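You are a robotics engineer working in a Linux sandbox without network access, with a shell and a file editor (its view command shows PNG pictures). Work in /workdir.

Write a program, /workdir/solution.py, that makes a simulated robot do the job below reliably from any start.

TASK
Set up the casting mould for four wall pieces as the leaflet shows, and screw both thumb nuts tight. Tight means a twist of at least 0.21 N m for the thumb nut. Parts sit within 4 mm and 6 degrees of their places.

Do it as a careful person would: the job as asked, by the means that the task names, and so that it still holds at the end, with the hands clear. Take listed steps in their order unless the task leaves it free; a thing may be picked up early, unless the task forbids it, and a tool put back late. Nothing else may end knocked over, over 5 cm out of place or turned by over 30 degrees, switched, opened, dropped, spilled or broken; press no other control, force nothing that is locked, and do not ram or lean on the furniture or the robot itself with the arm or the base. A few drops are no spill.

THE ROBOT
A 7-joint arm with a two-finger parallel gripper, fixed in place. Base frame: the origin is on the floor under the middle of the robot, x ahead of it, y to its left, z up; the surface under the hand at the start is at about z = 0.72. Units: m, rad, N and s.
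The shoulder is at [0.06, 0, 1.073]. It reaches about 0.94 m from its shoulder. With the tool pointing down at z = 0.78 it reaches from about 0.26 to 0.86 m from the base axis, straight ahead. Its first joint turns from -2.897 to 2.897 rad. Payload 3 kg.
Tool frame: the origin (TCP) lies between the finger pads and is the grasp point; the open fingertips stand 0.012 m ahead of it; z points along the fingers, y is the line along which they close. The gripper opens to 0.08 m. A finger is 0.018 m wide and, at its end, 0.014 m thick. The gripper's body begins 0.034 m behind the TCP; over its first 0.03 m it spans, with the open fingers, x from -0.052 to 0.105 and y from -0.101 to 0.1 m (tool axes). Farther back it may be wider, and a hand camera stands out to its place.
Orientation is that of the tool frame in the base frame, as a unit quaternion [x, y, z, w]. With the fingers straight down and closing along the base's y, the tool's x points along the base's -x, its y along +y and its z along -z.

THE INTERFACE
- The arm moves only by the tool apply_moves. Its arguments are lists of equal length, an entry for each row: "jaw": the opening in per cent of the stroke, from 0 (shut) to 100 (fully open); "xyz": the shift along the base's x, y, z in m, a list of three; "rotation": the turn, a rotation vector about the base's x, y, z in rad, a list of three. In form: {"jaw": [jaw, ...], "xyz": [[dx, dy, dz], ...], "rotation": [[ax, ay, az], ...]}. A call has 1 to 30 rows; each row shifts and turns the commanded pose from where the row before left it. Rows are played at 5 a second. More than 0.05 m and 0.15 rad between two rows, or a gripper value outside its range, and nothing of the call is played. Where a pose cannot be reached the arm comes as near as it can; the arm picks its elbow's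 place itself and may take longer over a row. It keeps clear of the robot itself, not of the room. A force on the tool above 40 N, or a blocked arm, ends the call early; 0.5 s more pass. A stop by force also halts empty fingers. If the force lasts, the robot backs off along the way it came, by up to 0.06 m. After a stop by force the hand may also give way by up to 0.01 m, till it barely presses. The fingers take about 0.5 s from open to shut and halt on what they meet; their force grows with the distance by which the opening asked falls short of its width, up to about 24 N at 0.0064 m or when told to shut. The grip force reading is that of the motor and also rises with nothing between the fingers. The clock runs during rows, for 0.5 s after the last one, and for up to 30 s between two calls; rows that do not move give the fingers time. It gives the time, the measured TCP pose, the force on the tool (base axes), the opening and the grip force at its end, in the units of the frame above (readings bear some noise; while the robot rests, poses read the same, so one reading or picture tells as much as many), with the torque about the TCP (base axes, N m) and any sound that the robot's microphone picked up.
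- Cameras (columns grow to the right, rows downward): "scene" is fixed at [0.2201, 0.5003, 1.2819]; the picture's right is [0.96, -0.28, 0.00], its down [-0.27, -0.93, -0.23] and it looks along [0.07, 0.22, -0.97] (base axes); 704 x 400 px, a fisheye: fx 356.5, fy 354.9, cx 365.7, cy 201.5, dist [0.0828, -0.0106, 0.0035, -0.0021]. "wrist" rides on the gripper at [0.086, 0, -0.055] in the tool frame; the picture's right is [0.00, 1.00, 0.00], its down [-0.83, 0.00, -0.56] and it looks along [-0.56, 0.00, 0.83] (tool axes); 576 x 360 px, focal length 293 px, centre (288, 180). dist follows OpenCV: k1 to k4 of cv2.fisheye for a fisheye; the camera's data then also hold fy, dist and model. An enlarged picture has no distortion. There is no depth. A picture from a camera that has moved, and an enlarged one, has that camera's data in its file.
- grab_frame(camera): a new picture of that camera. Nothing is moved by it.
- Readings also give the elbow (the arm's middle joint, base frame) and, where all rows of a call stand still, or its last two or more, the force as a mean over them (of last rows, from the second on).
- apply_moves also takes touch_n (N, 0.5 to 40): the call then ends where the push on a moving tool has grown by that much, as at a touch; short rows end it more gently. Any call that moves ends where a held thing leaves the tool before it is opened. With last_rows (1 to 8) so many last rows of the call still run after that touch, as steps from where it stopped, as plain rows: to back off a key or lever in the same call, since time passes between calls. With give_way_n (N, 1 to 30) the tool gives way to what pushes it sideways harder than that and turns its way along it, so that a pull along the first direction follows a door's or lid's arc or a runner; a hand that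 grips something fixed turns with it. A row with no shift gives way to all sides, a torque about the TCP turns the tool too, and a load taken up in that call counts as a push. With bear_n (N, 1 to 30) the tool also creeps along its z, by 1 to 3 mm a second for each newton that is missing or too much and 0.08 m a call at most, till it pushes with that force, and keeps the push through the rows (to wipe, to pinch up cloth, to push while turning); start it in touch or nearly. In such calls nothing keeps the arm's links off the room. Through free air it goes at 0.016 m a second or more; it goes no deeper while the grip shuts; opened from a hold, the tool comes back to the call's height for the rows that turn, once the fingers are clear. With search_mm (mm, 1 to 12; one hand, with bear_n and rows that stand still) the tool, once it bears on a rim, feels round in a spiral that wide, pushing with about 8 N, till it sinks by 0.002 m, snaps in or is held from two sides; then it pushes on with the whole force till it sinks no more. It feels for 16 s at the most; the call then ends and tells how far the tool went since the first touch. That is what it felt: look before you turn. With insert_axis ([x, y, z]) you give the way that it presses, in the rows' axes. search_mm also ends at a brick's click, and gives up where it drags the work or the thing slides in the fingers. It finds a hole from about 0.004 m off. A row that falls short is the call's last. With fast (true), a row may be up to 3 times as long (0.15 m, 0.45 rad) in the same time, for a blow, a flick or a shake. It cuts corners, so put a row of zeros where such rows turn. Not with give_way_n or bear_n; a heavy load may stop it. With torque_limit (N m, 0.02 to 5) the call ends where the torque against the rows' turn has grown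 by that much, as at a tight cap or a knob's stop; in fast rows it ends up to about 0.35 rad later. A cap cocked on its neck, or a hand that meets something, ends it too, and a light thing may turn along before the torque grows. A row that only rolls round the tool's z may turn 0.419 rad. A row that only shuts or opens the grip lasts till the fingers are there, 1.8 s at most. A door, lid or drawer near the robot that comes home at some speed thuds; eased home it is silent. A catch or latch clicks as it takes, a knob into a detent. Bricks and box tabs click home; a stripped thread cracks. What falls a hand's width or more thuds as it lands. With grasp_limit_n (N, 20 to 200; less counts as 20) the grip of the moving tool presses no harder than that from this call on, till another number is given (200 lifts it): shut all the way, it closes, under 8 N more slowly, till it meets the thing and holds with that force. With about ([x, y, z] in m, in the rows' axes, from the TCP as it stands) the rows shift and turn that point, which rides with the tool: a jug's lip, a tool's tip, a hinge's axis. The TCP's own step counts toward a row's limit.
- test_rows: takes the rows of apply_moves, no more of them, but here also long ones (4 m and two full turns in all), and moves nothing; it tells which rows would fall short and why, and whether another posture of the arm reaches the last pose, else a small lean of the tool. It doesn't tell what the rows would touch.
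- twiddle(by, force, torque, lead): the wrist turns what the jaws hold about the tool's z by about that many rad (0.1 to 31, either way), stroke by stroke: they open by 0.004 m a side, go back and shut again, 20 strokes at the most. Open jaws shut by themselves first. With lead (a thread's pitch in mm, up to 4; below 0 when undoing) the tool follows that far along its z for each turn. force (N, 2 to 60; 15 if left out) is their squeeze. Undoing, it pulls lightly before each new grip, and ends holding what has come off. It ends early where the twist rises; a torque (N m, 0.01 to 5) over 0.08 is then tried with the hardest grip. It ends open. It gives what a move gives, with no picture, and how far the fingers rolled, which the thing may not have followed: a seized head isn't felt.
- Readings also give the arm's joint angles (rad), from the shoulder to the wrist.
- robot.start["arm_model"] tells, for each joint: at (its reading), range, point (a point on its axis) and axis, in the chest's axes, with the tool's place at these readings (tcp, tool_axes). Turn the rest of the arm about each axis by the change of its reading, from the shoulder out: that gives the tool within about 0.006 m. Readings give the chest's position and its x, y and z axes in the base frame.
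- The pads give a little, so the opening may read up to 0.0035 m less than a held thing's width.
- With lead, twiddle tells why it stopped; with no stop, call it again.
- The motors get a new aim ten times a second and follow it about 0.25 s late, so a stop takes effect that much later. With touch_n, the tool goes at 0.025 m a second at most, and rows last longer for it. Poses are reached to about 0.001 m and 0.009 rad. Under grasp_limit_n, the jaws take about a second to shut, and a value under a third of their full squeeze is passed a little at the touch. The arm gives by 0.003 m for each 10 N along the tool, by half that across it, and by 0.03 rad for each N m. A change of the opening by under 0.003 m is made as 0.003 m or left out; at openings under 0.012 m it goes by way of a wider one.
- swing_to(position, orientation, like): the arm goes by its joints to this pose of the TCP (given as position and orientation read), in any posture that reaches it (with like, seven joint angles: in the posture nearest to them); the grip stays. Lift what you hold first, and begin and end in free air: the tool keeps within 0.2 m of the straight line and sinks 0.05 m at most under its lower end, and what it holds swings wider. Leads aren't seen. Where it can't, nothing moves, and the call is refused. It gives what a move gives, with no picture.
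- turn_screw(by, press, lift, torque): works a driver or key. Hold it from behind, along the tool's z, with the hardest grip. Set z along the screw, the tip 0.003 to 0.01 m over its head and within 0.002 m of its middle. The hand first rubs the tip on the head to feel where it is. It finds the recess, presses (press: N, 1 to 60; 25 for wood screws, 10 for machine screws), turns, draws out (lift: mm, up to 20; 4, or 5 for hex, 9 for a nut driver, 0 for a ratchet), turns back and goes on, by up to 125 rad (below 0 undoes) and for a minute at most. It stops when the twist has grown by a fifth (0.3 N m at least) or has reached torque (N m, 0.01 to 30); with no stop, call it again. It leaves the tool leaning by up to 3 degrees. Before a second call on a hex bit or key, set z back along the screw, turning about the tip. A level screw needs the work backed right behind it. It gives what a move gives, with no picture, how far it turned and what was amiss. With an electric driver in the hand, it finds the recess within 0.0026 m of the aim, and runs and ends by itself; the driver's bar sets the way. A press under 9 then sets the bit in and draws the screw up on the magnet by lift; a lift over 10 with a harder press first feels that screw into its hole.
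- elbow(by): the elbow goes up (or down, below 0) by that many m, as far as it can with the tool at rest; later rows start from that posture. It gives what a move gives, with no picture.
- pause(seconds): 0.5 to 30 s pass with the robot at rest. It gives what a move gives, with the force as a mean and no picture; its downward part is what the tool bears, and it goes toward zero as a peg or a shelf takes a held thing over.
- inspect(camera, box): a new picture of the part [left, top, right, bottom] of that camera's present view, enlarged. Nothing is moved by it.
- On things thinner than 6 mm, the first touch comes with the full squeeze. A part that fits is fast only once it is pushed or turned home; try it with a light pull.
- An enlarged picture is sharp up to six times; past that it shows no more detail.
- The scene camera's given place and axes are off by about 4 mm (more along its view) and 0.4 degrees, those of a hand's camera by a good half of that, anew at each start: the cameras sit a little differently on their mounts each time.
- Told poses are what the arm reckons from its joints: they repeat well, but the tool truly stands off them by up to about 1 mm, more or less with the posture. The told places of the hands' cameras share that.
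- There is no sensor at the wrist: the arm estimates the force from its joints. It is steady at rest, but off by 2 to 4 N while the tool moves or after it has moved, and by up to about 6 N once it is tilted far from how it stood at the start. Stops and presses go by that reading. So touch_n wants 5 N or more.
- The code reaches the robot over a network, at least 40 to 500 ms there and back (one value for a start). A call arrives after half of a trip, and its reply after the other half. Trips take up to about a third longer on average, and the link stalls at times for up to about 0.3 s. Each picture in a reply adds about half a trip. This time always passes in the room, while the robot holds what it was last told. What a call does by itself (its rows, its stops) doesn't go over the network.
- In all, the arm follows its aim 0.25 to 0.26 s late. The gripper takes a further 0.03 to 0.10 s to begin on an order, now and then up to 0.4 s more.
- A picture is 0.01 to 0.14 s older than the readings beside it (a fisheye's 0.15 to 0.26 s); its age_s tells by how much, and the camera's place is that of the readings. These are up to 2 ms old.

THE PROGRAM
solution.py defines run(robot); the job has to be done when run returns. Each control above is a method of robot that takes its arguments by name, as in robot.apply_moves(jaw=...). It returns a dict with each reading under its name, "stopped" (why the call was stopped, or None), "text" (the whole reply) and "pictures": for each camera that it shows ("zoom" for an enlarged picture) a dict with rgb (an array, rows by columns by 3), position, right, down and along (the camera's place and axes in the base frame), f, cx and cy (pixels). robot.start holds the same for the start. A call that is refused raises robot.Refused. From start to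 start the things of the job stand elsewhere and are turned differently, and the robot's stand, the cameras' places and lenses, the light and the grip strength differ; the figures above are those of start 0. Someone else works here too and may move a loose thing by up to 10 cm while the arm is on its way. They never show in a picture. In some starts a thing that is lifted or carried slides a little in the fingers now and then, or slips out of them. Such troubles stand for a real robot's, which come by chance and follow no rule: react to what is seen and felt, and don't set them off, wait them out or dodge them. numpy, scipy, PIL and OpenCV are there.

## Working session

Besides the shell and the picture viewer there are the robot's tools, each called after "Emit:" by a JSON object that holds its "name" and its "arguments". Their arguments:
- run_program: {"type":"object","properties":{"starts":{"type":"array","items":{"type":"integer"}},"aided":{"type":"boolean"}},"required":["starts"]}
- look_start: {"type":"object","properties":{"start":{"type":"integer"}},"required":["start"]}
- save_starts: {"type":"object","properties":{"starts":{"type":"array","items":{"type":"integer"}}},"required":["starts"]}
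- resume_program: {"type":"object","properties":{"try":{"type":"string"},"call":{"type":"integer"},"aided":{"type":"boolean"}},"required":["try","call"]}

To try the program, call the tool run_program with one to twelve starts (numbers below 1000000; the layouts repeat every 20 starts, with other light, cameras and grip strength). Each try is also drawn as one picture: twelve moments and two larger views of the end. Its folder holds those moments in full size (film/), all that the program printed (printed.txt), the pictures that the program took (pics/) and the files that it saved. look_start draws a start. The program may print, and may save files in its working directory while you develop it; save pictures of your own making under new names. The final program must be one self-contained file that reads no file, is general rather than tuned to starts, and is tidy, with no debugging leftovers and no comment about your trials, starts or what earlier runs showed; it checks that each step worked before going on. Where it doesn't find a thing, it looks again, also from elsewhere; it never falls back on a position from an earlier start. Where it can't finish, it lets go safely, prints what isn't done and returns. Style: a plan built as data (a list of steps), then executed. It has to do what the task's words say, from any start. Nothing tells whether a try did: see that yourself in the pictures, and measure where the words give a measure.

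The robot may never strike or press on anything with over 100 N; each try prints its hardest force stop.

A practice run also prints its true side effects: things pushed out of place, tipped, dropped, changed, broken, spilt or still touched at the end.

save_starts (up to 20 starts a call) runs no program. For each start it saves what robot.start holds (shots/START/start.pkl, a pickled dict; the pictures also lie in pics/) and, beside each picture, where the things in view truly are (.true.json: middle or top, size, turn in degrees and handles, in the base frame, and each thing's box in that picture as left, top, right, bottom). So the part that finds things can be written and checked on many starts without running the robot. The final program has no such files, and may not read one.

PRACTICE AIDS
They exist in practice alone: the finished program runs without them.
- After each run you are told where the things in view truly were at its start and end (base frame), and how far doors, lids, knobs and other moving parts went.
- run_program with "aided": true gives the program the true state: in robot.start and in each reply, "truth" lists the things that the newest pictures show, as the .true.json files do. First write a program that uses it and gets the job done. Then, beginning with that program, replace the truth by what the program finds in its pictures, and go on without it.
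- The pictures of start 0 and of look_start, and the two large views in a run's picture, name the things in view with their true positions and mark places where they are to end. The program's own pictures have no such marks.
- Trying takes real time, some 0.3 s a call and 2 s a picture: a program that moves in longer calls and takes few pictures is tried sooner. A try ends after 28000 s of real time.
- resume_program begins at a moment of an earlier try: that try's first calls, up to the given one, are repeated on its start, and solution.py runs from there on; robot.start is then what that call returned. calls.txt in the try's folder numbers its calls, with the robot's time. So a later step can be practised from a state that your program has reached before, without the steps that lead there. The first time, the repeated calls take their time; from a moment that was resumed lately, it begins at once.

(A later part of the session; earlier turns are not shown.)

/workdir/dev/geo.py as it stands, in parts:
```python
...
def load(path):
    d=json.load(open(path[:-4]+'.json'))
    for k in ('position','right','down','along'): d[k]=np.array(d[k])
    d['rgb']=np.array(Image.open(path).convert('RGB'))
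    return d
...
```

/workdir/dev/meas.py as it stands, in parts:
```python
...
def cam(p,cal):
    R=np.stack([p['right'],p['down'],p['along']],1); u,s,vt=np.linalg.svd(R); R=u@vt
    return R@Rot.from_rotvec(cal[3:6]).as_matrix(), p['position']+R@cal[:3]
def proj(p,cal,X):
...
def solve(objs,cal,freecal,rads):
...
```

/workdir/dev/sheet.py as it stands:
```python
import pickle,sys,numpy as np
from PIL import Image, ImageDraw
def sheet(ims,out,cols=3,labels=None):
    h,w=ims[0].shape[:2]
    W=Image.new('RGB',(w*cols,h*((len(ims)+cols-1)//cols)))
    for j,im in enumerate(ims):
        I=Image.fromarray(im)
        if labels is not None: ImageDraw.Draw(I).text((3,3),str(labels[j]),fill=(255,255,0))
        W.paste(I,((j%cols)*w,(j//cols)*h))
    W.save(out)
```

View /tmp/s.png

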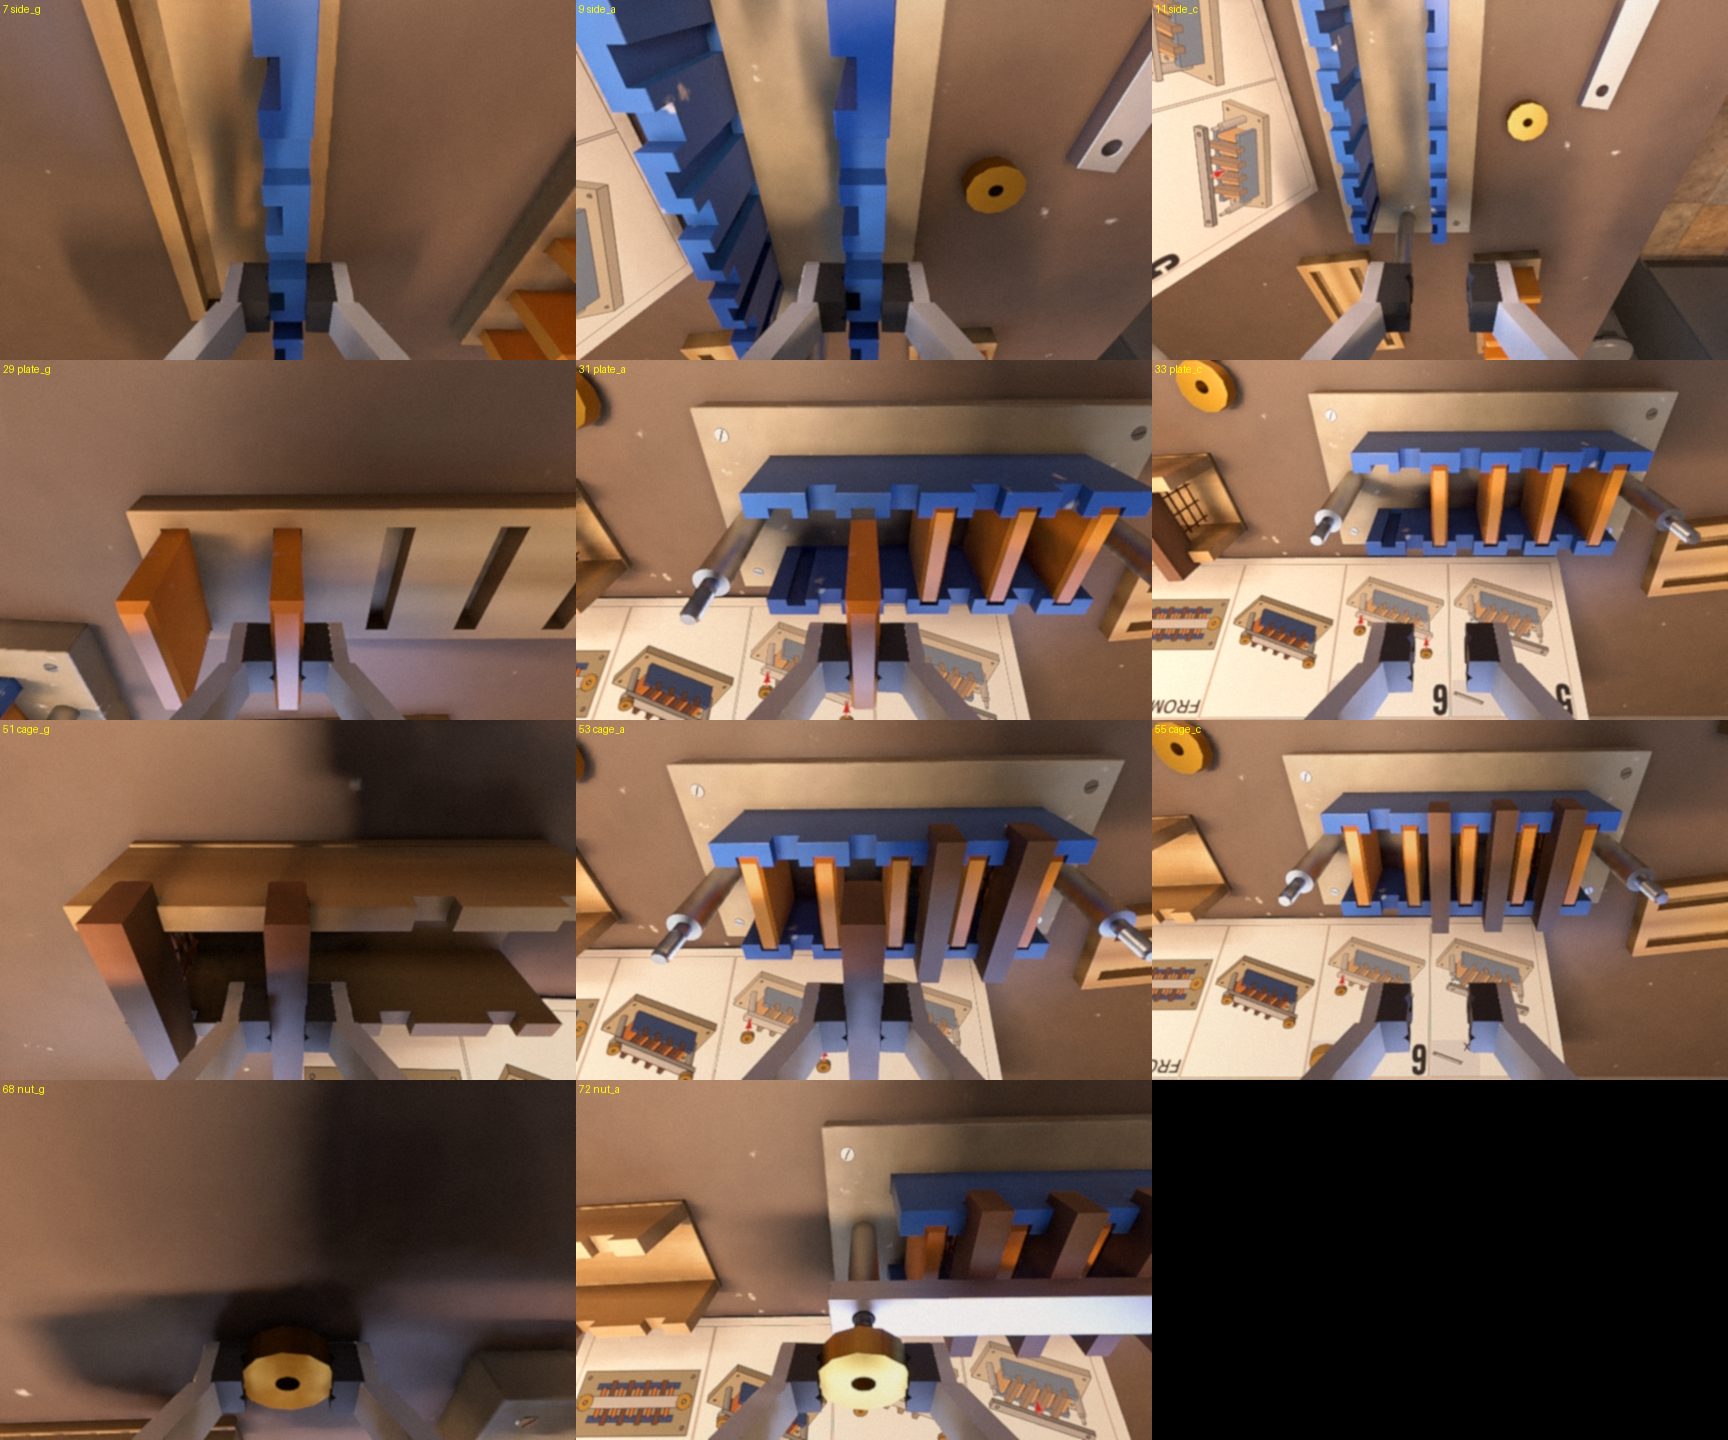

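```bash
mkdir -p /workdir/src; cd /workdir; cat > src/a_geometry.py <<'EOF'
"""Sets up the casting mould: two sides, five plates, four cages, the clamp bar and two thumb nuts.

Every thing is found by fitting a wire model of it to pictures of the wrist camera. The job is the
list PLAN; each of its steps is checked in a picture before the next one begins.
Lengths are in mm, angles in rad, and poses are 4 x 4 matrices in the robot's base frame.
"""
import itertools
from dataclasses import dataclass

import cv2
import numpy as np
from scipy import fft
from scipy.ndimage import gaussian_filter1d
from scipy.spatial.transform import Rotation

PI = np.pi


# ---------------------------------------------------------------- poses

def pose(x=0.0, y=0.0, z=0.0, rx=0.0, ry=0.0, rz=0.0):
    """A shift, and a turn given as a rotation vector."""
    T = np.eye(4)
    T[:3, :3] = Rotation.from_rotvec([rx, ry, rz]).as_matrix()
    T[:3, 3] = x, y, z
    return T


def inv(T):
    return np.linalg.inv(T)


def carry(T, points):
    return np.asarray(points) @ T[:3, :3].T + T[:3, 3]


def turn_of(T):
    return Rotation.from_matrix(T[:3, :3]).as_rotvec()


def yaw_of(T):
    return np.arctan2(T[1, 0] - T[0, 1], T[0, 0] + T[1, 1])


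def wrap(angle, period=2 * PI):
    return (angle + period / 2) % period - period / 2


def raised(T, height):
    return pose(z=height) @ T


def norm(v):
    return np.linalg.norm(v, axis=-1)


DOWN = pose(ry=PI)                       # fingers straight down, closing along y
CAMERA_PITCH = 0.597
MOUNT = pose(85.7, 0, -55, ry=-CAMERA_PITCH) @ pose(rz=PI / 2)


def tool_pose(point, yaw, tilt=0.0):
    """The tool at a point; with a tilt its fingers point out along the yaw, away from the camera."""
    return pose(*point, rz=yaw) @ pose(ry=-tilt) @ DOWN


# ---------------------------------------------------------------- wire models

def loop(points):
    return list(zip(points, points[1:] + points[:1]))


def rectangle(x, y, z, a, b):
    return loop([(x - a, y - b, z), (x + a, y - b, z), (x + a, y + b, z), (x - a, y + b, z)])


def ring(x, y, z, radius, corners=16):
    angles = np.arange(corners) * 2 * PI / corners
    return loop([(x + radius * np.cos(a), y + radius * np.sin(a), z) for a in angles])


def uprights(x, y, a, b, low, high):
    return [((x + i, y + j, low), (x + i, y + j, high)) for i in (-a, a) for j in (-b, b)]


def frame(x, y, a, b, low, high):
    return rectangle(x, y, low, a, b) + rectangle(x, y, high, a, b) + uprights(x, y, a, b, low, high)


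def block(x, y, a, b, low, high):
    return [((x - a, y - b, low), (x + a, y + b, high))]


def outside(points, boxes):
    """The least distance of the points from the boxes; below zero where one is inside."""
    gap = np.maximum(boxes[:, 0] - points[:, None], points[:, None] - boxes[:, 1])
    return (norm(np.maximum(gap, 0)) + np.minimum(gap.max(-1), 0)).min()


def corners_of(boxes):
    return np.array([c for low, high in boxes for c in itertools.product(*zip(low, high))])


class Shape:
    """Points along a thing's edges with their directions, and boxes that fill it."""

    def __init__(self, name, edges, boxes, spacing=2.0):
        edges = np.array(edges, float)
        span = edges[:, 1] - edges[:, 0]
        counts = np.maximum(1, np.round(norm(span) / spacing)).astype(int)
        edge = np.repeat(np.arange(len(edges)), counts)
        share = np.concatenate([(np.arange(n) + 0.5) / n for n in counts])
        self.name = name
        self.points = edges[edge, 0] + span[edge] * share[:, None]
        self.tangents = (span / norm(span)[:, None])[edge]
        self.boxes = np.array(boxes, float)
        self.corners = corners_of(self.boxes)


BASE_HEIGHT, SLOT_Y, STUD_X, STUD_TIP = 20.0, 31.0, 104.0, 85.0


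def base_shape():
    """Origin in the middle of its top; x along the slots."""
    edges = frame(0, 0, 125, 62, -BASE_HEIGHT, 0)
    boxes = block(0, 0, 125, 62, -BASE_HEIGHT, -12) + block(0, 0, 125, 24.8, -12, 0)
    for s in (-1, 1):
        edges += rectangle(0, s * SLOT_Y, 0, 88.2, 6.2) + rectangle(0, s * SLOT_Y, -12, 88.2, 6.2)
        edges += ring(s * STUD_X, 0, 64, 8) + ring(s * STUD_X, 0, STUD_TIP, 3.1, 12)
        edges += ring(s * 112, 48, 0.2, 3.7, 12) + ring(s * 112, -48, 0.2, 3.7, 12)
        boxes += block(0, s * 49.6, 125, 12.4, -12, 0) + block(s * 106.6, 0, 18.4, 62, -12, 0)
        boxes += block(s * STUD_X, 0, 7, 7, 0, 64) + block(s * STUD_X, 0, 3.5, 3.5, 64, STUD_TIP)
    return Shape("base", edges, boxes)


def side_shape():
    """Like every part, it has its origin in the middle of its top and is gripped along y.

    The grooves face +y.
    """
    edges = uprights(0, 0, 88, 6, -60, 0) + rectangle(0, 0, -61, 88, 6)
    boxes = block(0, -2.5, 88, 3.5, -62, -8) + block(0, 0, 88, 6, -62, -50)
    for x in range(-72, 73, 36):
        left, right = (-88 if x == -72 else x - 11.75), (88 if x == 72 else x + 11.75)
        outline = [(left, -6), (right, -6), (right, 6), (x + 5.2, 6), (x + 5.2, 1),
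                   (x - 5.2, 1), (x - 5.2, 6), (left, 6)]
        edges += loop([(u, v, 0) for u, v in outline]) + rectangle(x, 3.5, -50, 5.2, 2.5)
        edges += [((u, 6, 0), (u, 6, -50)) for u in (x - 5.2, x + 5.2)]
        boxes += [((left, -6, -8), (right, 1, 0)), ((left, 1, -50), (x - 5.2, 6, 0)),
                  ((x + 5.2, 1, -50), (right, 6, 0))]
    for x in range(-54, 55, 36):
        edges += rectangle(x, 0, -8, 6.25, 6) + uprights(x, 0, 6.25, 6, -8, 0)
        boxes += block(x, 0, 12.8, 6, -50, -8)
    return Shape("side", edges, boxes)


def plate_shape():
    edges = rectangle(0, 0, 0, 26.9, 3.5) + frame(0, 0, 29.4, 5, -47.5, -2.5)
    edges += rectangle(0, 0, -50, 26.9, 3.5)
    return Shape("plate", edges, block(0, 0, 29.4, 5, -47.5, -2.5) + block(0, 0, 26.9, 3.5, -50, 0), 1.5)


def cage_shape():
    edges = rectangle(0, 0, 0, 42, 6) + uprights(0, 0, 42, 6, -19, 0) + rectangle(0, 0, -22, 42, 4.5)[1::2]
    return Shape("cage", edges, block(0, 0, 42, 6, -19, 0) + block(0, 0, 42, 4.5, -22, -19), 1.5)


def bar_shape():
    edges = frame(0, 0, 118, 11, -12, 0) + ring(STUD_X, 0, 0, 4.9, 24) + ring(-STUD_X, 0, 0, 4.9, 24)
    return Shape("bar", edges, block(0, 0, 118, 11, -12, 0))


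def nut_shape():
    """Twelve flats, two of which face along y."""
    rim = np.array(ring(0, 0, 0, 16.05, 12) + ring(0, 0, -16, 16.05, 12))
    edges = list(carry(pose(rz=PI / 12), rim)) + ring(0, 0, 0, 4.3, 20)
    boxes = [b for a, c in ((15.5, 4.1), (11.3, 11.3), (4.1, 15.5)) for b in block(0, 0, a, c, -16, 0)]
    return Shape("nut", edges, boxes, 1.5)


def tray_shape(name, a, b, height):
    """Like every holder, it has its origin in the middle of its foot."""
    return Shape(name, frame(0, 0, a, b, 0, height), block(0, 0, a, b, 0, height))


def rack_shape():
    edges = rectangle(0, 0, 0, 95, 37)
    boxes = block(0, 0, 95, 37, 0, 5)
    for y in (-31, 31):
        edges += rectangle(0, y, 52, 95, 5) + uprights(0, y, 95, 5, 5, 52)
        boxes += block(0, y, 95, 5, 0, 52)
    return Shape("cage holder", edges, boxes)


BASE, SIDE, PLATE, CAGE, BAR, NUT = (make() for make in (
    base_shape, side_shape, plate_shape, cage_shape, bar_shape, nut_shape))
ACROSS = pose(rz=PI / 2)

# What stands on the table at the start: each kit is a list of shapes and their poses in it.
KITS = {
    "base": [(BASE, pose(z=BASE_HEIGHT))],
    "side": [(tray_shape("side holder", 100, 42, 15), pose()),
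             (SIDE, pose(0, -24, 67)), (SIDE, pose(0, 24, 67, rz=PI))],
    "plate": [(tray_shape("plate holder", 105, 38, 14.5), pose())]
    + [(PLATE, pose(x, 0, 55) @ ACROSS) for x in (-88, -44, 0, 44, 88)],
    "cage": [(rack_shape(), pose())] + [(CAGE, pose(x, 0, 68) @ ACROSS) for x in (-72, -24, 24, 72)],
    "bar": [(BAR, pose(z=12))],
    "nut": [(NUT, pose(z=16))],
}


@dataclass(eq=False)
class Thing:
    shape: Shape
    pose: np.ndarray

    def points(self):
        return carry(self.pose, self.shape.points)

    def hides(self, points, eye):
        """Which of the points this thing hides from the eye."""
        back = inv(self.pose)
        start = carry(back, points)[:, None]
        ray = carry(back, eye) - start + 1e-9
        a = (self.shape.boxes[:, 0] + 0.2 - start) / ray
        b = (self.shape.boxes[:, 1] - 0.2 - start) / ray
        enter, leave = np.minimum(a, b).max(-1), np.maximum(a, b).min(-1)
        return ((leave > np.maximum(enter, 0)) & (enter < 1)).any(1)


def shift(things, motion):
    for thing in things:
        thing.pose = motion @ thing.pose


def fingers(gap):
    """The two fingers at this opening, in the tool's frame."""
    boxes = []
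    for s in (-1, 1):
        for low, high, thick in ((-6, 12, 14), (-14, -6, 18.5), (-24, -14, 23), (-40, -24, 27)):
            boxes += block(0, s * (gap + thick) / 2, 9 if low == -6 else 10.5, thick / 2, low, high)
    return Shape("fingers", [e for s in (-1, 1) for e in frame(0, s * (gap / 2 + 7), 9, 7, -6, 12)], boxes)


def visible(points, eye, things):
    seen = np.ones(len(points), bool)
    for thing in things:
        seen[seen] = ~thing.hides(points[seen], eye)
    return seen
EOF
cat > src/b_vision.py <<'EOF'


# ---------------------------------------------------------------- vision

class Picture:
    """A picture of the wrist camera. The lens thing's pose is the error of the camera's mount."""

    def __init__(self, data, gap, lens):
        self.rgb = data["rgb"].astype(np.float32)
        self.size = np.array(self.rgb.shape[1::-1])
        self.f, self.centre = data["f"], np.array([data["cx"], data["cy"]]) - 0.5
        axes = np.column_stack([data[key] for key in ("right", "down", "along")])
        self.told = pose(*np.multiply(data["position"], 1000), *Rotation.from_matrix(axes).as_rotvec())
        self.tool = self.told @ inv(MOUNT)
        self.fingers = Thing(fingers(gap), self.tool)
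        self.lens = lens

    @property
    def camera(self):
        return self.told @ self.lens.pose

    def project(self, points):
        q = carry(inv(self.camera), points)
        return self.centre + self.f * q[..., :2] / np.maximum(q[..., 2:], 1)

    def scale(self, points):
        """Pixels to the mm at these points."""
        return self.f / np.maximum(carry(inv(self.camera), points)[..., 2], 1)

    def shows(self, points, world, margin=5):
        uv = self.project(points)
        seen = ((uv > margin) & (uv < self.size - margin)).all(1)
        seen[seen] = visible(points[seen], self.camera[:3, 3], [self.fingers, *world])
        return seen

    def normals(self, points, tangents):
        along = self.project(points + 0.1 * tangents) - self.project(points)
        return along[:, ::-1] * [1, -1] / (norm(along)[:, None] + 1e-9)

    def unmasked(self):
        """1 where the fingers leave the view free."""
        mask = np.ones(self.rgb.shape[:2], np.uint8)
        for box in self.fingers.shape.corners.reshape(-1, 8, 3):
            outline = cv2.convexHull(self.project(carry(self.tool, box)).astype(np.int32))
            cv2.fillConvexPoly(mask, outline, 0)
        return cv2.erode(mask, np.ones((9, 9), np.uint8))


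def lookup(image, uv):
    """The image's values at an array of pixel positions; zero outside."""
    flat = uv.reshape(len(uv), -1, 2).astype(np.float32)
    return cv2.remap(image, flat, None, cv2.INTER_LINEAR).reshape(uv.shape[:-1] + image.shape[2:])


def edge_field(image, faint):
    """exp(2i x the direction across the edge) wherever the image has an edge that is not faint."""
    slope = (cv2.Sobel(image, cv2.CV_32F, 1, 0) + 1j * cv2.Sobel(image, cv2.CV_32F, 0, 1)) / 8
    square = (slope * slope).sum(-1)
    return square / (np.abs(square) + faint ** 2)


def plan_view(pictures, height, corner, cells, cell):
    """The edge field of the pictures as laid onto a level plane."""
    grid = np.array([[cell, 0, corner[0]], [0, cell, corner[1]], [0, 0, height], [0, 0, 1]])
    total, count = 0, 0
    for picture in pictures:
        lens = np.array([[picture.f, 0, picture.centre[0]], [0, picture.f, picture.centre[1]], [0, 0, 1]])
        warp = dict(M=lens @ inv(picture.camera)[:3] @ grid, dsize=(cells[0], cells[1]),
                    flags=cv2.INTER_LINEAR | cv2.WARP_INVERSE_MAP)
        blur = 0.6 * cell * picture.f / (picture.camera[2, 3] - height)
        image = cv2.warpPerspective(cv2.GaussianBlur(picture.rgb, (0, 0), blur), **warp)
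        covered = cv2.erode(cv2.warpPerspective(picture.unmasked(), **warp), np.ones((5, 5), np.uint8))
        total, count = total + covered * edge_field(image, 5.0), count + covered
    return total / np.maximum(count, 1)


def search(things, pictures, table, centre, reach, yaws, cell, count=4):
    """Looks for a group of things, modelled about the origin, standing within reach of the centre.

    Returns the likeliest (score, pose) pairs.
    """
    points = np.concatenate([t.points() for t in things])
    tangents = np.concatenate([t.shape.tangents @ t.pose[:3, :3].T for t in things])
    keep = (np.abs(tangents[:, 2]) < 0.3) & (points[:, 2] > 2) & visible(points, [0, 0, 1e5], things)
    keep &= visible(points + [0, 0, 0.5], [0, 0, 1e5], [Thing(Shape("", [[(0, 0, 0), (1, 0, 0)]],
            t.shape.boxes + [[-0.5, -0.5, 0], [0.5, 0.5, 0]]), t.pose) for t in things])
    spots, turns = points[keep, :2] @ [1, 1j], (tangents[keep, :2] @ [1j, -1]) ** 2
    heights = points[keep, 2]
    layer = np.round((heights.max() - heights) / 7)
    layers = [layer == k for k in np.unique(layer) if np.mean(layer == k) > 0.1]
    half = np.broadcast_to(reach, 2) + np.abs(spots).max()
    cells = [fft.next_fast_len(int(2 * h / cell) + 2) for h in half]
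    corner = np.asarray(centre[:2]) - half
    spectra = [fft.fft2(plan_view(pictures, table + np.median(heights[k]), corner, cells, cell)
                        .astype(np.complex64)) for k in layers]
    best, best_yaw = np.full(cells[::-1], -1.0, np.float32), np.zeros(cells[::-1])
    for yaw in yaws:
        product = 0
        for k, spectrum in zip(layers, spectra):
            at = np.round(spots[k] * np.exp(1j * yaw) / cell)
            template = np.zeros(cells[::-1], np.complex64)
            np.add.at(template, (at.imag.astype(int), at.real.astype(int)), turns[k] * np.exp(2j * yaw))
            product = product + spectrum * np.conj(fft.fft2(template))
        score = fft.ifft2(product).real / np.sum(layers)
        best_yaw[score > best] = yaw
        best = np.maximum(best, score)
    x, y = np.meshgrid(corner[0] + cell * np.arange(cells[0]), corner[1] + cell * np.arange(cells[1]))
    best[(np.abs(np.dstack([x, y]) - centre[:2]) > reach).any(-1)] = -1
    found = []
    for _ in range(count):
        peak = np.unravel_index(best.argmax(), best.shape)
        found.append((best[peak], pose(x[peak], y[peak], table, rz=best_yaw[peak])))
        best[np.hypot(x - x[peak], y - y[peak]) < 25] = -1
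    return found


def scan(things, pictures, world, steps):
    """Moves a group of things to the best pose of a grid round its first member.

    steps gives (reach, step) for the shifts along and the turns about that member's axes.
    """
    axes = [np.arange(-round(reach / step), round(reach / step) + 1) * step for reach, step in steps]
    grid = np.array(list(itertools.product(*axes)))
    turns = Rotation.from_rotvec(grid[:, 3:]).as_matrix()
    anchor = things[0].pose
    points = np.concatenate([t.points() for t in things])
    tangents = np.concatenate([t.shape.tangents @ t.pose[:3, :3].T for t in things])
    coarseness = max(step for reach, step in steps[:3] if reach)
    score = np.zeros(len(grid))
    for picture in pictures:
        seen = np.flatnonzero(picture.shows(points, world))
        if len(seen) < 10:
            continue
        chosen = seen[np.linspace(0, len(seen) - 1, min(len(seen), 250)).astype(int)]
        blur = max(0.7, 0.3 * coarseness * np.median(picture.scale(points[chosen])))
        field = edge_field(cv2.GaussianBlur(picture.rgb, (0, 0), blur), 5.0 / max(blur, 1) ** 0.7)
        field = np.dstack([field.real, field.imag]).astype(np.float32)
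        across = (picture.normals(points[chosen], tangents[chosen]) @ [1, 1j]) ** 2
        moved = carry(inv(anchor), points[chosen]) @ turns.transpose(0, 2, 1) + grid[:, None, :3]
        found = lookup(field, picture.project(carry(anchor, moved)))
        score += (found * np.column_stack([across.real, across.imag])).sum(-1).mean(1) * len(seen)
    shift(things, anchor @ pose(*grid[score.argmax()]) @ inv(anchor))


@dataclass
class Marks:
    """Model points that a picture shows, and the edges that it has next to them."""
    picture: Picture
    points: np.ndarray
    normals: np.ndarray
    pixels: np.ndarray
    weights: np.ndarray
    misses: np.ndarray

    @classmethod
    def find(cls, things, picture, world, reach):
        points = np.concatenate([t.points() for t in things])
        tangents = np.concatenate([t.shape.tangents @ t.pose[:3, :3].T for t in things])
        seen = picture.shows(points, world)
        if seen.sum() < 3:
            return None
        points, normals = points[seen], picture.normals(points[seen], tangents[seen])
        uv, scale = picture.project(points), picture.scale(points)
        limit = np.clip(reach * scale, 1.5, 25)[:, None]
        offsets = np.arange(-int(limit.max()) - 5, int(limit.max()) + 5.1, 0.5)
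        lines = uv[:, None] + normals[:, None] * offsets[:, None]
        beside = (normals[:, ::-1] * [1, -1] * np.clip(0.35 * scale, 0.5, 1.5)[:, None])[:, None]
        profile = np.mean([lookup(picture.rgb, np.clip(lines + k * beside, 0, picture.size - 1))
                           for k in range(-2, 3)], 0)
        slope = 2 * norm(gaussian_filter1d(profile, 1.6, axis=1, order=1))
        before, here, after = slope[:, :-2], slope[:, 1:-1], slope[:, 2:]
        peaks = (here >= before) & (here > after) & (np.abs(offsets[1:-1]) <= limit)
        merit = peaks * np.minimum(here, 20) * np.exp(-(offsets[1:-1] / limit) ** 2)
        at = np.arange(len(points)), merit.argmax(1)
        offset = offsets[1:-1][at[1]] + 0.25 * (before - after)[at] / ((before + after - 2 * here)[at] - 1e-9)
        weights = peaks[at] * np.clip((here[at] - 2.5) / 8, 0, 1)
        offset = np.where(peaks[at], offset, 0)
        misses = np.where(weights > 0.1, np.abs(offset) / np.maximum(0.5 * scale, 0.8), np.inf)
        return cls(picture, carry(inv(things[0].pose), points), normals, uv + normals * offset[:, None],
                   weights, misses)

    def equations(self, anchor):
        """The misfits, and how they change with the anchor's pose and with the camera's."""
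        to_camera = inv(self.picture.camera) @ anchor
        q = carry(to_camera, self.points)
        flat = q[:, :2] / q[:, 2:]
        misfit = ((self.picture.centre + self.picture.f * flat - self.pixels) * self.normals).sum(1)
        g = self.picture.f / q[:, 2:] * np.column_stack([self.normals, -(self.normals * flat).sum(1)])
        h = g @ to_camera[:3, :3]
        return misfit, np.hstack([h, np.cross(self.points, h), -g, -np.cross(q, g)])


def fit(things, pictures, world, freedom, reaches=(1.5, 0.9, 0.6), lens_freedom=(0,) * 6):
    """Fits a group of things to the edges in the pictures.

    freedom tells how far the group may be off, along and about its first member's axes.
    Returns the share of its visible edges that the pictures bear out.
    """
    stiffness = 1 / np.maximum(np.r_[freedom, lens_freedom], 1e-7) ** 2
    lens, moved = pictures[0].lens, np.zeros(12)
    for reach in reaches:
        marks = [m for m in (Marks.find(things, p, world, reach) for p in pictures) if m]
        for _ in range(4):
            normal, drive = np.diag(stiffness), stiffness * moved
            for m in marks:
                misfit, slopes = m.equations(things[0].pose)
                slack = np.maximum(0.3 * reach * m.picture.scale(carry(things[0].pose, m.points)), 0.6)
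                weighted = slopes.T * (0.25 * m.weights / (1 + (misfit / slack) ** 2))
                normal, drive = normal + weighted @ slopes, drive + weighted @ misfit
            step = -np.linalg.solve(normal, drive)
            shift(things, things[0].pose @ pose(*step[:6]) @ inv(things[0].pose))
            lens.pose = lens.pose @ pose(*step[6:])
            moved += step
    return support(things, pictures, world)


def support(things, pictures, world):
    """The share of the things' visible edges that the pictures bear out."""
    marks = [m for m in (Marks.find(things, p, world, 1.5) for p in pictures) if m]
    return sum((m.misses < 1).sum() for m in marks) / max(sum(len(m.misses) for m in marks), 30)
EOF
cat > dev/build.sh <<'EOF'
#!/bin/sh
cd /workdir; cat src/[a-y]_*.py > ${1:-dev/sol.py}
EOF
chmod +x dev/build.sh; dev/build.sh
cat > dev/util.py <<'EOF'
import sys,pickle,numpy as np,cv2
sys.path.insert(0,'/workdir/dev')
from sol import *
from sheet import sheet
np.set_printoptions(precision=2,suppress=True,linewidth=180)
def logp(n): return f'/workdir/runs/00{8 if n<10 else 9}_start{n}/log.pkl'
def truths(L):
    T=[]
    for t,p,r,tr in L:
        for o in tr or []:
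            if not any(o['name']==q['name'] and np.linalg.norm(np.subtract(o['centre'],q['centre']))<0.004 for q in T): T.append(o)
    return T
def draw(pic,things,world=None,col=(0,255,0),im=None):
    im=pic.rgb.astype(np.uint8).copy() if im is None else im
    for t in things:
        P=t.points(); s=pic.shows(P,things if world is None else world)
        for u,v in pic.project(P[s]): im[int(round(v)),int(round(u))]=col
    return im
def p6(T): return np.r_[T[:3,3],np.degrees(turn_of(T))]
def kit(name,T=None): return [Thing(s,(np.eye(4) if T is None else T)@p) for s,p in KITS[name]]
EOF
cat > dev/t_search.py <<'EOF'
from util import *
import time
names={'side':'mould side','plate':'mould plate','cage':'wire cage','bar':'clamp bar','nut':'thumb nut'}
for n in map(int,sys.argv[1:]):
    L=pickle.load(open(logp(n),'rb')); lens=Thing(None,np.eye(4)); T=truths(L)
    pics=[Picture(p,0,lens) for t,p,r,tr in L if t=='survey']
    for k in KITS:
        t0=time.time()
        yaws=np.arange(0,PI,0.035) if k!='nut' else [0,PI/12]
        F=search(kit(k),pics,720,np.array([380,0.]),(520,860),yaws,2.5 if k!='nut' else 1.5)
        s=''
        C=np.array([o['centre'][:2] for o in T if o['name']==names.get(k)])*1000
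        for sc,P in F:
            d=-1 if not len(C) else (norm(C-P[:2,3]).min() if k=='nut' else norm(C.mean(0)-P[:2,3]))
            s+=f' | {sc:.2f} ({P[0,3]:.0f},{P[1,3]:.0f},{np.degrees(yaw_of(P)):.0f}) d{d:.0f}'
        print(n,k,len(C),f'{time.time()-t0:.1f}s',s)
EOF
cd dev; python t_search.py 0 1 4 7
```

```text
0 base 0 1.3s  | 0.86 (411,466,134) d-1 | 0.62 (391,483,134) d-1 | 0.60 (431,446,136) d-1 | 0.46 (376,503,134) d-1
0 side 2 2.0s  | 0.40 (402,449,134) d299 | 0.38 (429,477,134) d289 | 0.37 (377,474,134) d266 | 0.35 (407,499,134) d258
0 plate 5 1.6s  | 0.80 (131,581,140) d1 | 0.63 (164,554,140) d43 | 0.59 (96,611,140) d45 | 0.47 (199,524,140) d89
0 cage 4 1.6s  | 0.52 (649,261,138) d3 | 0.40 (684,229,138) d46 | 0.33 (151,554,140) d580 | 0.33 (116,581,140) d624
0 bar 1 1.2s  | 0.87 (374,259,126) d0 | 0.72 (369,442,134) d183 | 0.71 (452,499,134) d252 | 0.68 (359,279,126) d25
0 nut 2 0.5s  | 0.77 (501,282,0) d2 | 0.75 (333,398,0) d0 | 0.44 (689,527,0) d308 | 0.42 (365,581,15) d185
1 base 0 1.1s  | 0.87 (483,466,134) d-1 | 0.62 (461,488,134) d-1 | 0.60 (503,446,134) d-1 | 0.48 (441,508,134) d-1
1 side 2 1.9s  | 0.40 (294,692,144) d2 | 0.37 (477,447,134) d304 | 0.36 (452,472,136) d269 | 0.31 (-116,-738,136) d1486
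1 plate 5 1.5s  | 0.74 (221,584,138) d1 | 0.58 (254,556,138) d42 | 0.56 (189,614,138) d45 | 0.42 (154,641,140) d89
1 cage 4 1.3s  | 0.66 (716,369,106) d3 | 0.50 (729,324,106) d49 | 0.45 (701,414,106) d45 | 0.34 (744,276,108) d99
1 bar 1 1.1s  | 0.93 (167,484,118) d2 | 0.69 (447,437,134) d285 | 0.67 (154,507,118) d24 | 0.65 (524,502,136) d358
1 nut 2 0.5s  | 0.90 (854,269,15) d4 | 0.77 (456,269,15) d3 | 0.49 (858,-135,0) d405 | 0.46 (216,392,0) d268
4 base 0 1.2s  | 0.85 (478,541,134) d-1 | 0.65 (458,558,134) d-1 | 0.62 (496,521,134) d-1 | 0.51 (408,471,134) d-1
4 side 2 1.8s  | 0.35 (384,472,134) d309 | 0.34 (467,527,134) d285 | 0.33 (487,562,134) d266 | 0.32 (507,542,134) d294
4 plate 5 1.8s  | 0.68 (176,656,152) d5 | 0.59 (139,679,150) d49 | 0.57 (216,636,150) d39 | 0.43 (101,699,152) d91
4 cage 4 1.4s  | 0.65 (629,256,114) d4 | 0.49 (649,211,114) d45 | 0.47 (609,299,114) d51 | 0.34 (606,244,114) d26
4 bar 1 1.0s  | 0.91 (352,467,138) d3 | 0.72 (507,589,134) d195 | 0.70 (437,517,134) d96 | 0.65 (372,452,138) d22
4 nut 2 0.4s  | 0.82 (479,342,0) d3 | 0.69 (678,450,0) d4 | 0.48 (275,534,0) d283 | 0.46 (428,396,0) d77
7 base 0 1.0s  | 0.85 (521,36,90) d-1 | 0.62 (521,11,90) d-1 | 0.62 (521,61,90) d-1 | 0.50 (521,86,90) d-1
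7 side 2 1.6s  | 0.48 (542,344,90) d3 | 0.36 (504,32,90) d316 | 0.35 (504,62,90) d286 | 0.33 (504,7,88) d341
7 plate 5 1.7s  | 0.80 (381,266,96) d5 | 0.65 (386,224,96) d46 | 0.63 (376,311,96) d42 | 0.49 (391,179,96) d91
7 cage 4 1.6s  | 0.52 (416,-209,72) d4 | 0.39 (429,-164,72) d43 | 0.38 (401,-256,72) d53 | 0.28 (716,-121,0) d312
7 bar 1 1.2s  | 0.85 (624,-48,84) d5 | 0.66 (474,44,88) d173 | 0.65 (624,-23,84) d21 | 0.65 (619,-73,84) d30
7 nut 2 0.5s  | 0.85 (384,-27,15) d4 | 0.63 (561,-132,0) d5 | 0.46 (381,-708,0) d608 | 0.45 (497,716,0) d747
```

```bash
cd /workdir/dev; cat > t_lay.py <<'EOF'
from util import *
import time
out={}
for n in range(20):
    L=pickle.load(open(logp(n),'rb')); lens=Thing(None,np.eye(4)); T=truths(L)
    pics=[Picture(p,0,lens) for t,p,r,tr in L if t=='survey']
    zs=[Picture(p,0,lens) for t,p,r,tr in L if t=='z']
    F=search(kit('base'),pics,720,np.array([380,0.]),(520,860),np.arange(0,PI,0.035),2.5)
    B=kit('base',F[0][1]); s=fit(B,zs,B,(10,10,.01,1e-5,1e-5,.1),(5,3,2,1.2,1),(2,2,3,.005,.005,.005))
    P=B[0].pose
    if P[:2,1]@P[:2,3]<0: P=P@pose(rz=PI)
    print(n,f'{F[0][0]:.2f} {F[1][0]:.2f} sup {s:.2f}',p6(P),p6(lens.pose),sorted(set(o['name'] for o in T)))
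    out[n]=(P,lens.pose,T)
pickle.dump(out,open('lay.pkl','wb'))
EOF
python t_lay.py | cut -c1-330; python - <<'EOF'
import json,glob
for f in sorted(glob.glob('/workdir/shots/0/pics/*.true.json')): print(f, str(json.load(open(f)))[:1500])
EOF
```

```text
0 0.86 0.62 sup 0.94 [409.89 467.17 740.     0.    -0.   -45.  ] [ 0.38 -0.08 -5.4   0.07 -0.12  0.03] ['clamp bar', 'mould plate', 'mould side', 'orange wall segment', 'thumb nut', 'wire cage']
1 0.87 0.62 sup 0.99 [483.19 465.08 740.     0.    -0.   -45.2 ] [ 0.27  0.96  3.6  -0.05 -0.06  0.09] ['clamp bar', 'mould plate', 'mould side', 'thumb nut', 'wire cage']
2 0.76 0.57 sup 0.95 [408.68 467.75 740.     0.     0.   -44.9 ] [-1.01  1.09  4.58 -0.28 -0.14 -0.23] ['clamp bar', 'mould plate', 'mould side', 'orange wall segment', 'thumb nut', 'wire cage']
3 0.86 0.60 sup 0.94 [303.42 504.46 740.     0.    -0.   -44.83] [ 1.12  1.96 -0.03 -0.05 -0.37  0.06] ['clamp bar', 'mould plate', 'mould side', 'orange wall segment', 'purple wall segment', 'thumb nut', 'wire cage']
4 0.85 0.65 sup 0.99 [480.51 538.79 740.     0.     0.   -44.98] [ 0.16  2.46  1.41  0.02 -0.23  0.01] ['clamp bar', 'mould plate', 'mould side', 'thumb nut', 'wire cage']
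5 0.88 0.63 sup 0.98 [412.   536.99 740.     0.    -0.   -45.04] [ 0.27  1.42 -1.12 -0.09  0.03  0.07] ['clamp bar', 'mould plate', 'mould side', 'orange wall segment', 'thumb nut', 'wire cage']
6 0.60 0.45 sup 0.49 [574.05 -55.   740.     0.    -0.   -89.91] [ 1.25 -6.27  0.37 -0.37 -0.57  0.  ] ['clamp bar', 'mould plate', 'mould side', 'plate holder', 'thumb nut', 'wire cage']
7 0.85 0.62 sup 0.87 [519.97  38.16 740.     0.     0.   -90.3 ] [-0.43 -1.21 -2.54  0.04  0.26  0.06] ['cage holder', 'clamp bar', 'mould plate', 'mould side', 'orange wall segment', 'plate holder', 'thumb nut', 'wire cage']
8 0.83 0.61 sup 0.96 [ 467.16 -339.93  740.      0.      0.   -135.07] [ 1.67  0.19  0.95 -0.1  -0.03  0.23] ['clamp bar', 'mould plate', 'mould side', 'plate holder', 'thumb nut', 'wire cage']
9 0.88 0.61 sup 0.97 [482.87 394.95 740.     0.    -0.   -45.15] [-0.16  2.82 -2.72  0.12  0.16  0.02] ['clamp bar', 'mould plate', 'mould side', 'thumb nut', 'wire cage']
10 0.86 0.61 sup 0.96 [514.48 503.92 740.     0.     0.   -44.8 ] [-2.15  0.27 -3.17  0.11  0.11 -0.28] ['clamp bar', 'mould plate', 'mould side', 'thumb nut', 'wire cage']
11 0.88 0.62 sup 0.98 [446.62 501.97 740.     0.     0.   -45.06] [ 1.13 -2.13 -0.51 -0.04 -0.02  0.16] ['clamp bar', 'mould plate', 'mould side', 'thumb nut', 'wire cage']
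12 0.83 0.60 sup 0.94 [373.86 432.79 740.     0.    -0.   -44.98] [-0.51  3.93  2.8  -0.06 -0.05 -0.12] ['clamp bar', 'mould plate', 'mould side', 'orange wall segment', 'thumb nut', 'wire cage']
13 0.89 0.63 sup 0.92 [520.5  -61.29 740.     0.     0.   -90.15] [-1.44 -0.71 -2.78 -0.08  0.2  -0.11] ['cage holder', 'clamp bar', 'mould plate', 'mould side', 'plate holder', 'thumb nut', 'wire cage']
14 0.82 0.59 sup 0.92 [520.    40.65 740.    -0.    -0.   -89.88] [ 0.75 -1.4   0.62  0.13 -0.34 -0.  ] ['cage holder', 'clamp bar', 'mould plate', 'mould side', 'orange wall segment', 'plate holder', 'thumb nut', 'wire cage']
15 0.85 0.59 sup 0.91 [303.02 502.03 740.     0.    -0.   -44.85] [-2.13 -0.14  0.35  0.05 -0.05 -0.32] ['cage holder', 'clamp bar', 'mould plate', 'mould side', 'orange wall segment', 'purple wall segment', 'thumb nut', 'wire cage']
16 0.87 0.63 sup 0.92 [338.93 538.57 740.     0.    -0.   -44.88] [-0.06  1.36  3.58  0.05  0.01 -0.03] ['clamp bar', 'mould plate', 'mould side', 'orange wall segment', 'purple wall segment', 'thumb nut', 'wire cage']
17 0.86 0.60 sup 0.93 [ 397.53 -338.81  740.      0.      0.   -134.77] [-0.04  1.87 -3.82 -0.04  0.26  0.04] ['clamp bar', 'mould plate', 'mould side', 'plate holder', 'thumb nut', 'wire cage']
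18 0.88 0.62 sup 0.97 [375.25 432.18 740.     0.    -0.   -45.03] [ 0.13  0.01 -5.01 -0.04 -0.1   0.03] ['clamp bar', 'mould plate', 'mould side', 'orange wall segment', 'thumb nut', 'wire cage']
19 0.88 0.62 sup 0.96 [374.61 431.89 740.     0.     0.   -45.05] [-0.17 -1.26 -1.14 -0.24  0.13  0.11] ['clamp bar', 'mould plate', 'mould side', 'orange wall segment', 'thumb nut', 'wire cage']
/workdir/shots/0/pics/000_scene.true.json {'time_s': 0.0, 'things': [{'name': 'mould side', 'centre': [0.256, 0.699, 0.756], 'size': [0.176, 0.012, 0.062], 'yaw': -37.0, 'tilt': 0, 'foot_top_z': [0.725, 0.787], 'box': [298, 127, 410, 181]}, {'name': 'mould side', 'centre': [0.285, 0.738, 0.756], 'size': [0.176, 0.012, 0.062], 'yaw': 143.0, 'tilt': 0, 'foot_top_z': [0.725, 0.787], 'box': [311, 101, 421, 154]}, {'name': 'mould plate', 'centre': [0.063, 0.638, 0.75], 'size': [0.01, 0.059, 0.05], 'yaw': -40.0, 'tilt': 0, 'foot_top_z': [0.725, 0.775], 'box': [229, 203, 260, 245]}, {'name': 'mould plate', 'centre': [0.096, 0.609, 0.75], 'size': [0.01, 0.059, 0.05], 'yaw': -40.0, 'tilt': 0, 'foot_top_z': [0.725, 0.775], 'box': [254, 215, 284, 256]}, {'name': 'mould plate', 'centre': [0.13, 0.581, 0.75], 'size': [0.01, 0.059, 0.05], 'yaw': -40.0, 'tilt': 0, 'foot_top_z': [0.725, 0.775], 'box': [281, 228, 308, 269]}, {'name': 'mould plate', 'centre': [0.164, 0.553, 0.75], 'size': [0.01, 0.059, 0.05], 'yaw': -40.0, 'tilt': 0, 'foot_top_z': [0.725, 0.775], 'box': [307, 239, 334, 280]}, {'name': 'mould plate', 'centre': [0.197, 0.524, 0.75], 'size': [0.01, 0.059, 0.05], 'yaw': -40.0, 'tilt': 0, 'foot_top_z': [0.725, 0.775], 'box': [336, 252, 359, 292]}, {'name': 'wire cage', 'centre': [0.598, 0.309, 0.758], 'size': [0.012, 0.084, 0.059], 'yaw': -42.0, 'tilt': 0, 'foot_top_z': [0.729, 0.788], 'box':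 [604, 294, 642, 351]}, {'name': 'wire cage', 'centre': [0.633, 0.277, 0.758], 'size': [0.012, 0.084, 0.059], 'yaw': -42.0, 'tilt': 0
/workdir/shots/0/pics/000_wrist.true.json {'time_s': 0.0, 'things': [{'name': 'mould side', 'centre': [0.256, 0.699, 0.756], 'size': [0.176, 0.012, 0.062], 'yaw': -37.0, 'tilt': 0, 'foot_top_z': [0.725, 0.787], 'box': [416, 167, 556, 265]}, {'name': 'mould side', 'centre': [0.285, 0.738, 0.756], 'size': [0.176, 0.012, 0.062], 'yaw': 143.0, 'tilt': 0, 'foot_top_z': [0.725, 0.787], 'box': [445, 197, 575, 284]}, {'name': 'mould plate', 'centre': [0.063, 0.638, 0.75], 'size': [0.01, 0.059, 0.05], 'yaw': -40.0, 'tilt': 0, 'foot_top_z': [0.725, 0.775], 'box': [451, 52, 510, 107]}, {'name': 'mould plate', 'centre': [0.096, 0.609, 0.75], 'size': [0.01, 0.059, 0.05], 'yaw': -40.0, 'tilt': 0, 'foot_top_z': [0.725, 0.775], 'box': [416, 85, 470, 137]}, {'name': 'mould plate', 'centre': [0.13, 0.581, 0.75], 'size': [0.01, 0.059, 0.05], 'yaw': -40.0, 'tilt': 0, 'foot_top_z': [0.725, 0.775], 'box': [386, 113, 435, 163]}, {'name': 'mould plate', 'centre': [0.164, 0.553, 0.75], 'size': [0.01, 0.059, 0.05], 'yaw': -40.0, 'tilt': 0, 'foot_top_z': [0.725, 0.775], 'box': [359, 139, 404, 186]}, {'name': 'mould plate', 'centre': [0.197, 0.524, 0.75], 'size': [0.01, 0.059, 0.05], 'yaw': -40.0, 'tilt': 0, 'foot_top_z': [0.725, 0.775], 'box': [334, 162, 376, 208]}, {'name': 'wire cage', 'centre': [0.598, 0.309, 0.758], 'size': [0.012, 0.084, 0.059], 'yaw': -42.0, 'tilt': 0, 'foot_top_z': [0.729, 0.788], 'box': [204, 331, 244, 360]}, {'name': 'wire cage', 'centre': [0.633, 0.277, 0.758], 'size': [0.012, 0.084, 0.059], 'yaw': -42.0, 'tilt': 0, 
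```

```bash
cd /workdir/dev; cat > t_map.py <<'EOF'
from util import *
import json,glob
lay=pickle.load(open('lay.pkl','rb')); ims=[]; names=set()
for n in range(20):
    P,lp,T=lay[n]
    for f in glob.glob(f'/workdir/shots/{n}/pics/*.true.json'):
        for o in json.load(open(f))['things']:
            names.add(o['name'])
            if o['name']=='leaflet': print(n,o['size'],o['yaw'],carry(inv(P),np.array(o['centre'])*1000))
    L=pickle.load(open(logp(n),'rb')); lens=Thing(None,lp)
    acc=0;cnt=0
    G=P@np.array([[3,0,-640],[0,-3,330],[0,0,-15],[0,0,1.]])
    for t,p,r,tr in L:
        if t!='survey':continue
        pic=Picture(p,0,lens); K=np.array([[pic.f,0,pic.centre[0]],[0,pic.f,pic.centre[1]],[0,0,1]])
        w=dict(M=K@inv(pic.camera)[:3]@G,dsize=(426,240),flags=cv2.INTER_LINEAR|cv2.WARP_INVERSE_MAP)
        u,v=np.meshgrid(np.arange(576),np.arange(360))
        m=cv2.warpPerspective((pic.unmasked()*np.exp(-((u-288)/60.)**2)).astype(np.float32),**w)[...,None]
        acc=acc+m*cv2.warpPerspective(pic.rgb,**w);cnt=cnt+m
    ims.append((acc/np.maximum(cnt,1e-20)).astype(np.uint8))
sheet(ims,'/tmp/s.png',4,range(20)); print(names)
EOF
python t_map.py
```

```text
12 [0.42, 0.193, 0.265] -53.0 [111.06 249.81 113.  ]
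12 [0.42, 0.193, 0.265] -53.0 [111.06 249.81 113.  ]
13 [0.42, 0.193, 0.265] -88.0 [-76.93 248.3  113.  ]
13 [0.42, 0.193, 0.265] -88.0 [-76.93 248.3  113.  ]
14 [0.42, 0.193, 0.265] -91.0 [ 28.22 266.94 113.  ]
14 [0.42, 0.193, 0.265] -91.0 [ 28.22 266.94 113.  ]
16 [0.42, 0.193, 0.265] -46.0 [ 68.87 256.89 113.  ]
16 [0.42, 0.193, 0.265] -46.0 [ 68.87 256.89 113.  ]
17 [0.42, 0.193, 0.265] -140.0 [-35.95 258.   113.  ]
17 [0.42, 0.193, 0.265] -140.0 [-35.95 258.   113.  ]
{'cage holder', 'mould plate', 'plate holder', 'mould side', 'orange wall segment', 'wash tile', 'thumb nut', 'wire cage', 'blue wall segment', 'side holder', 'leaflet', 'clamp bar'}
```

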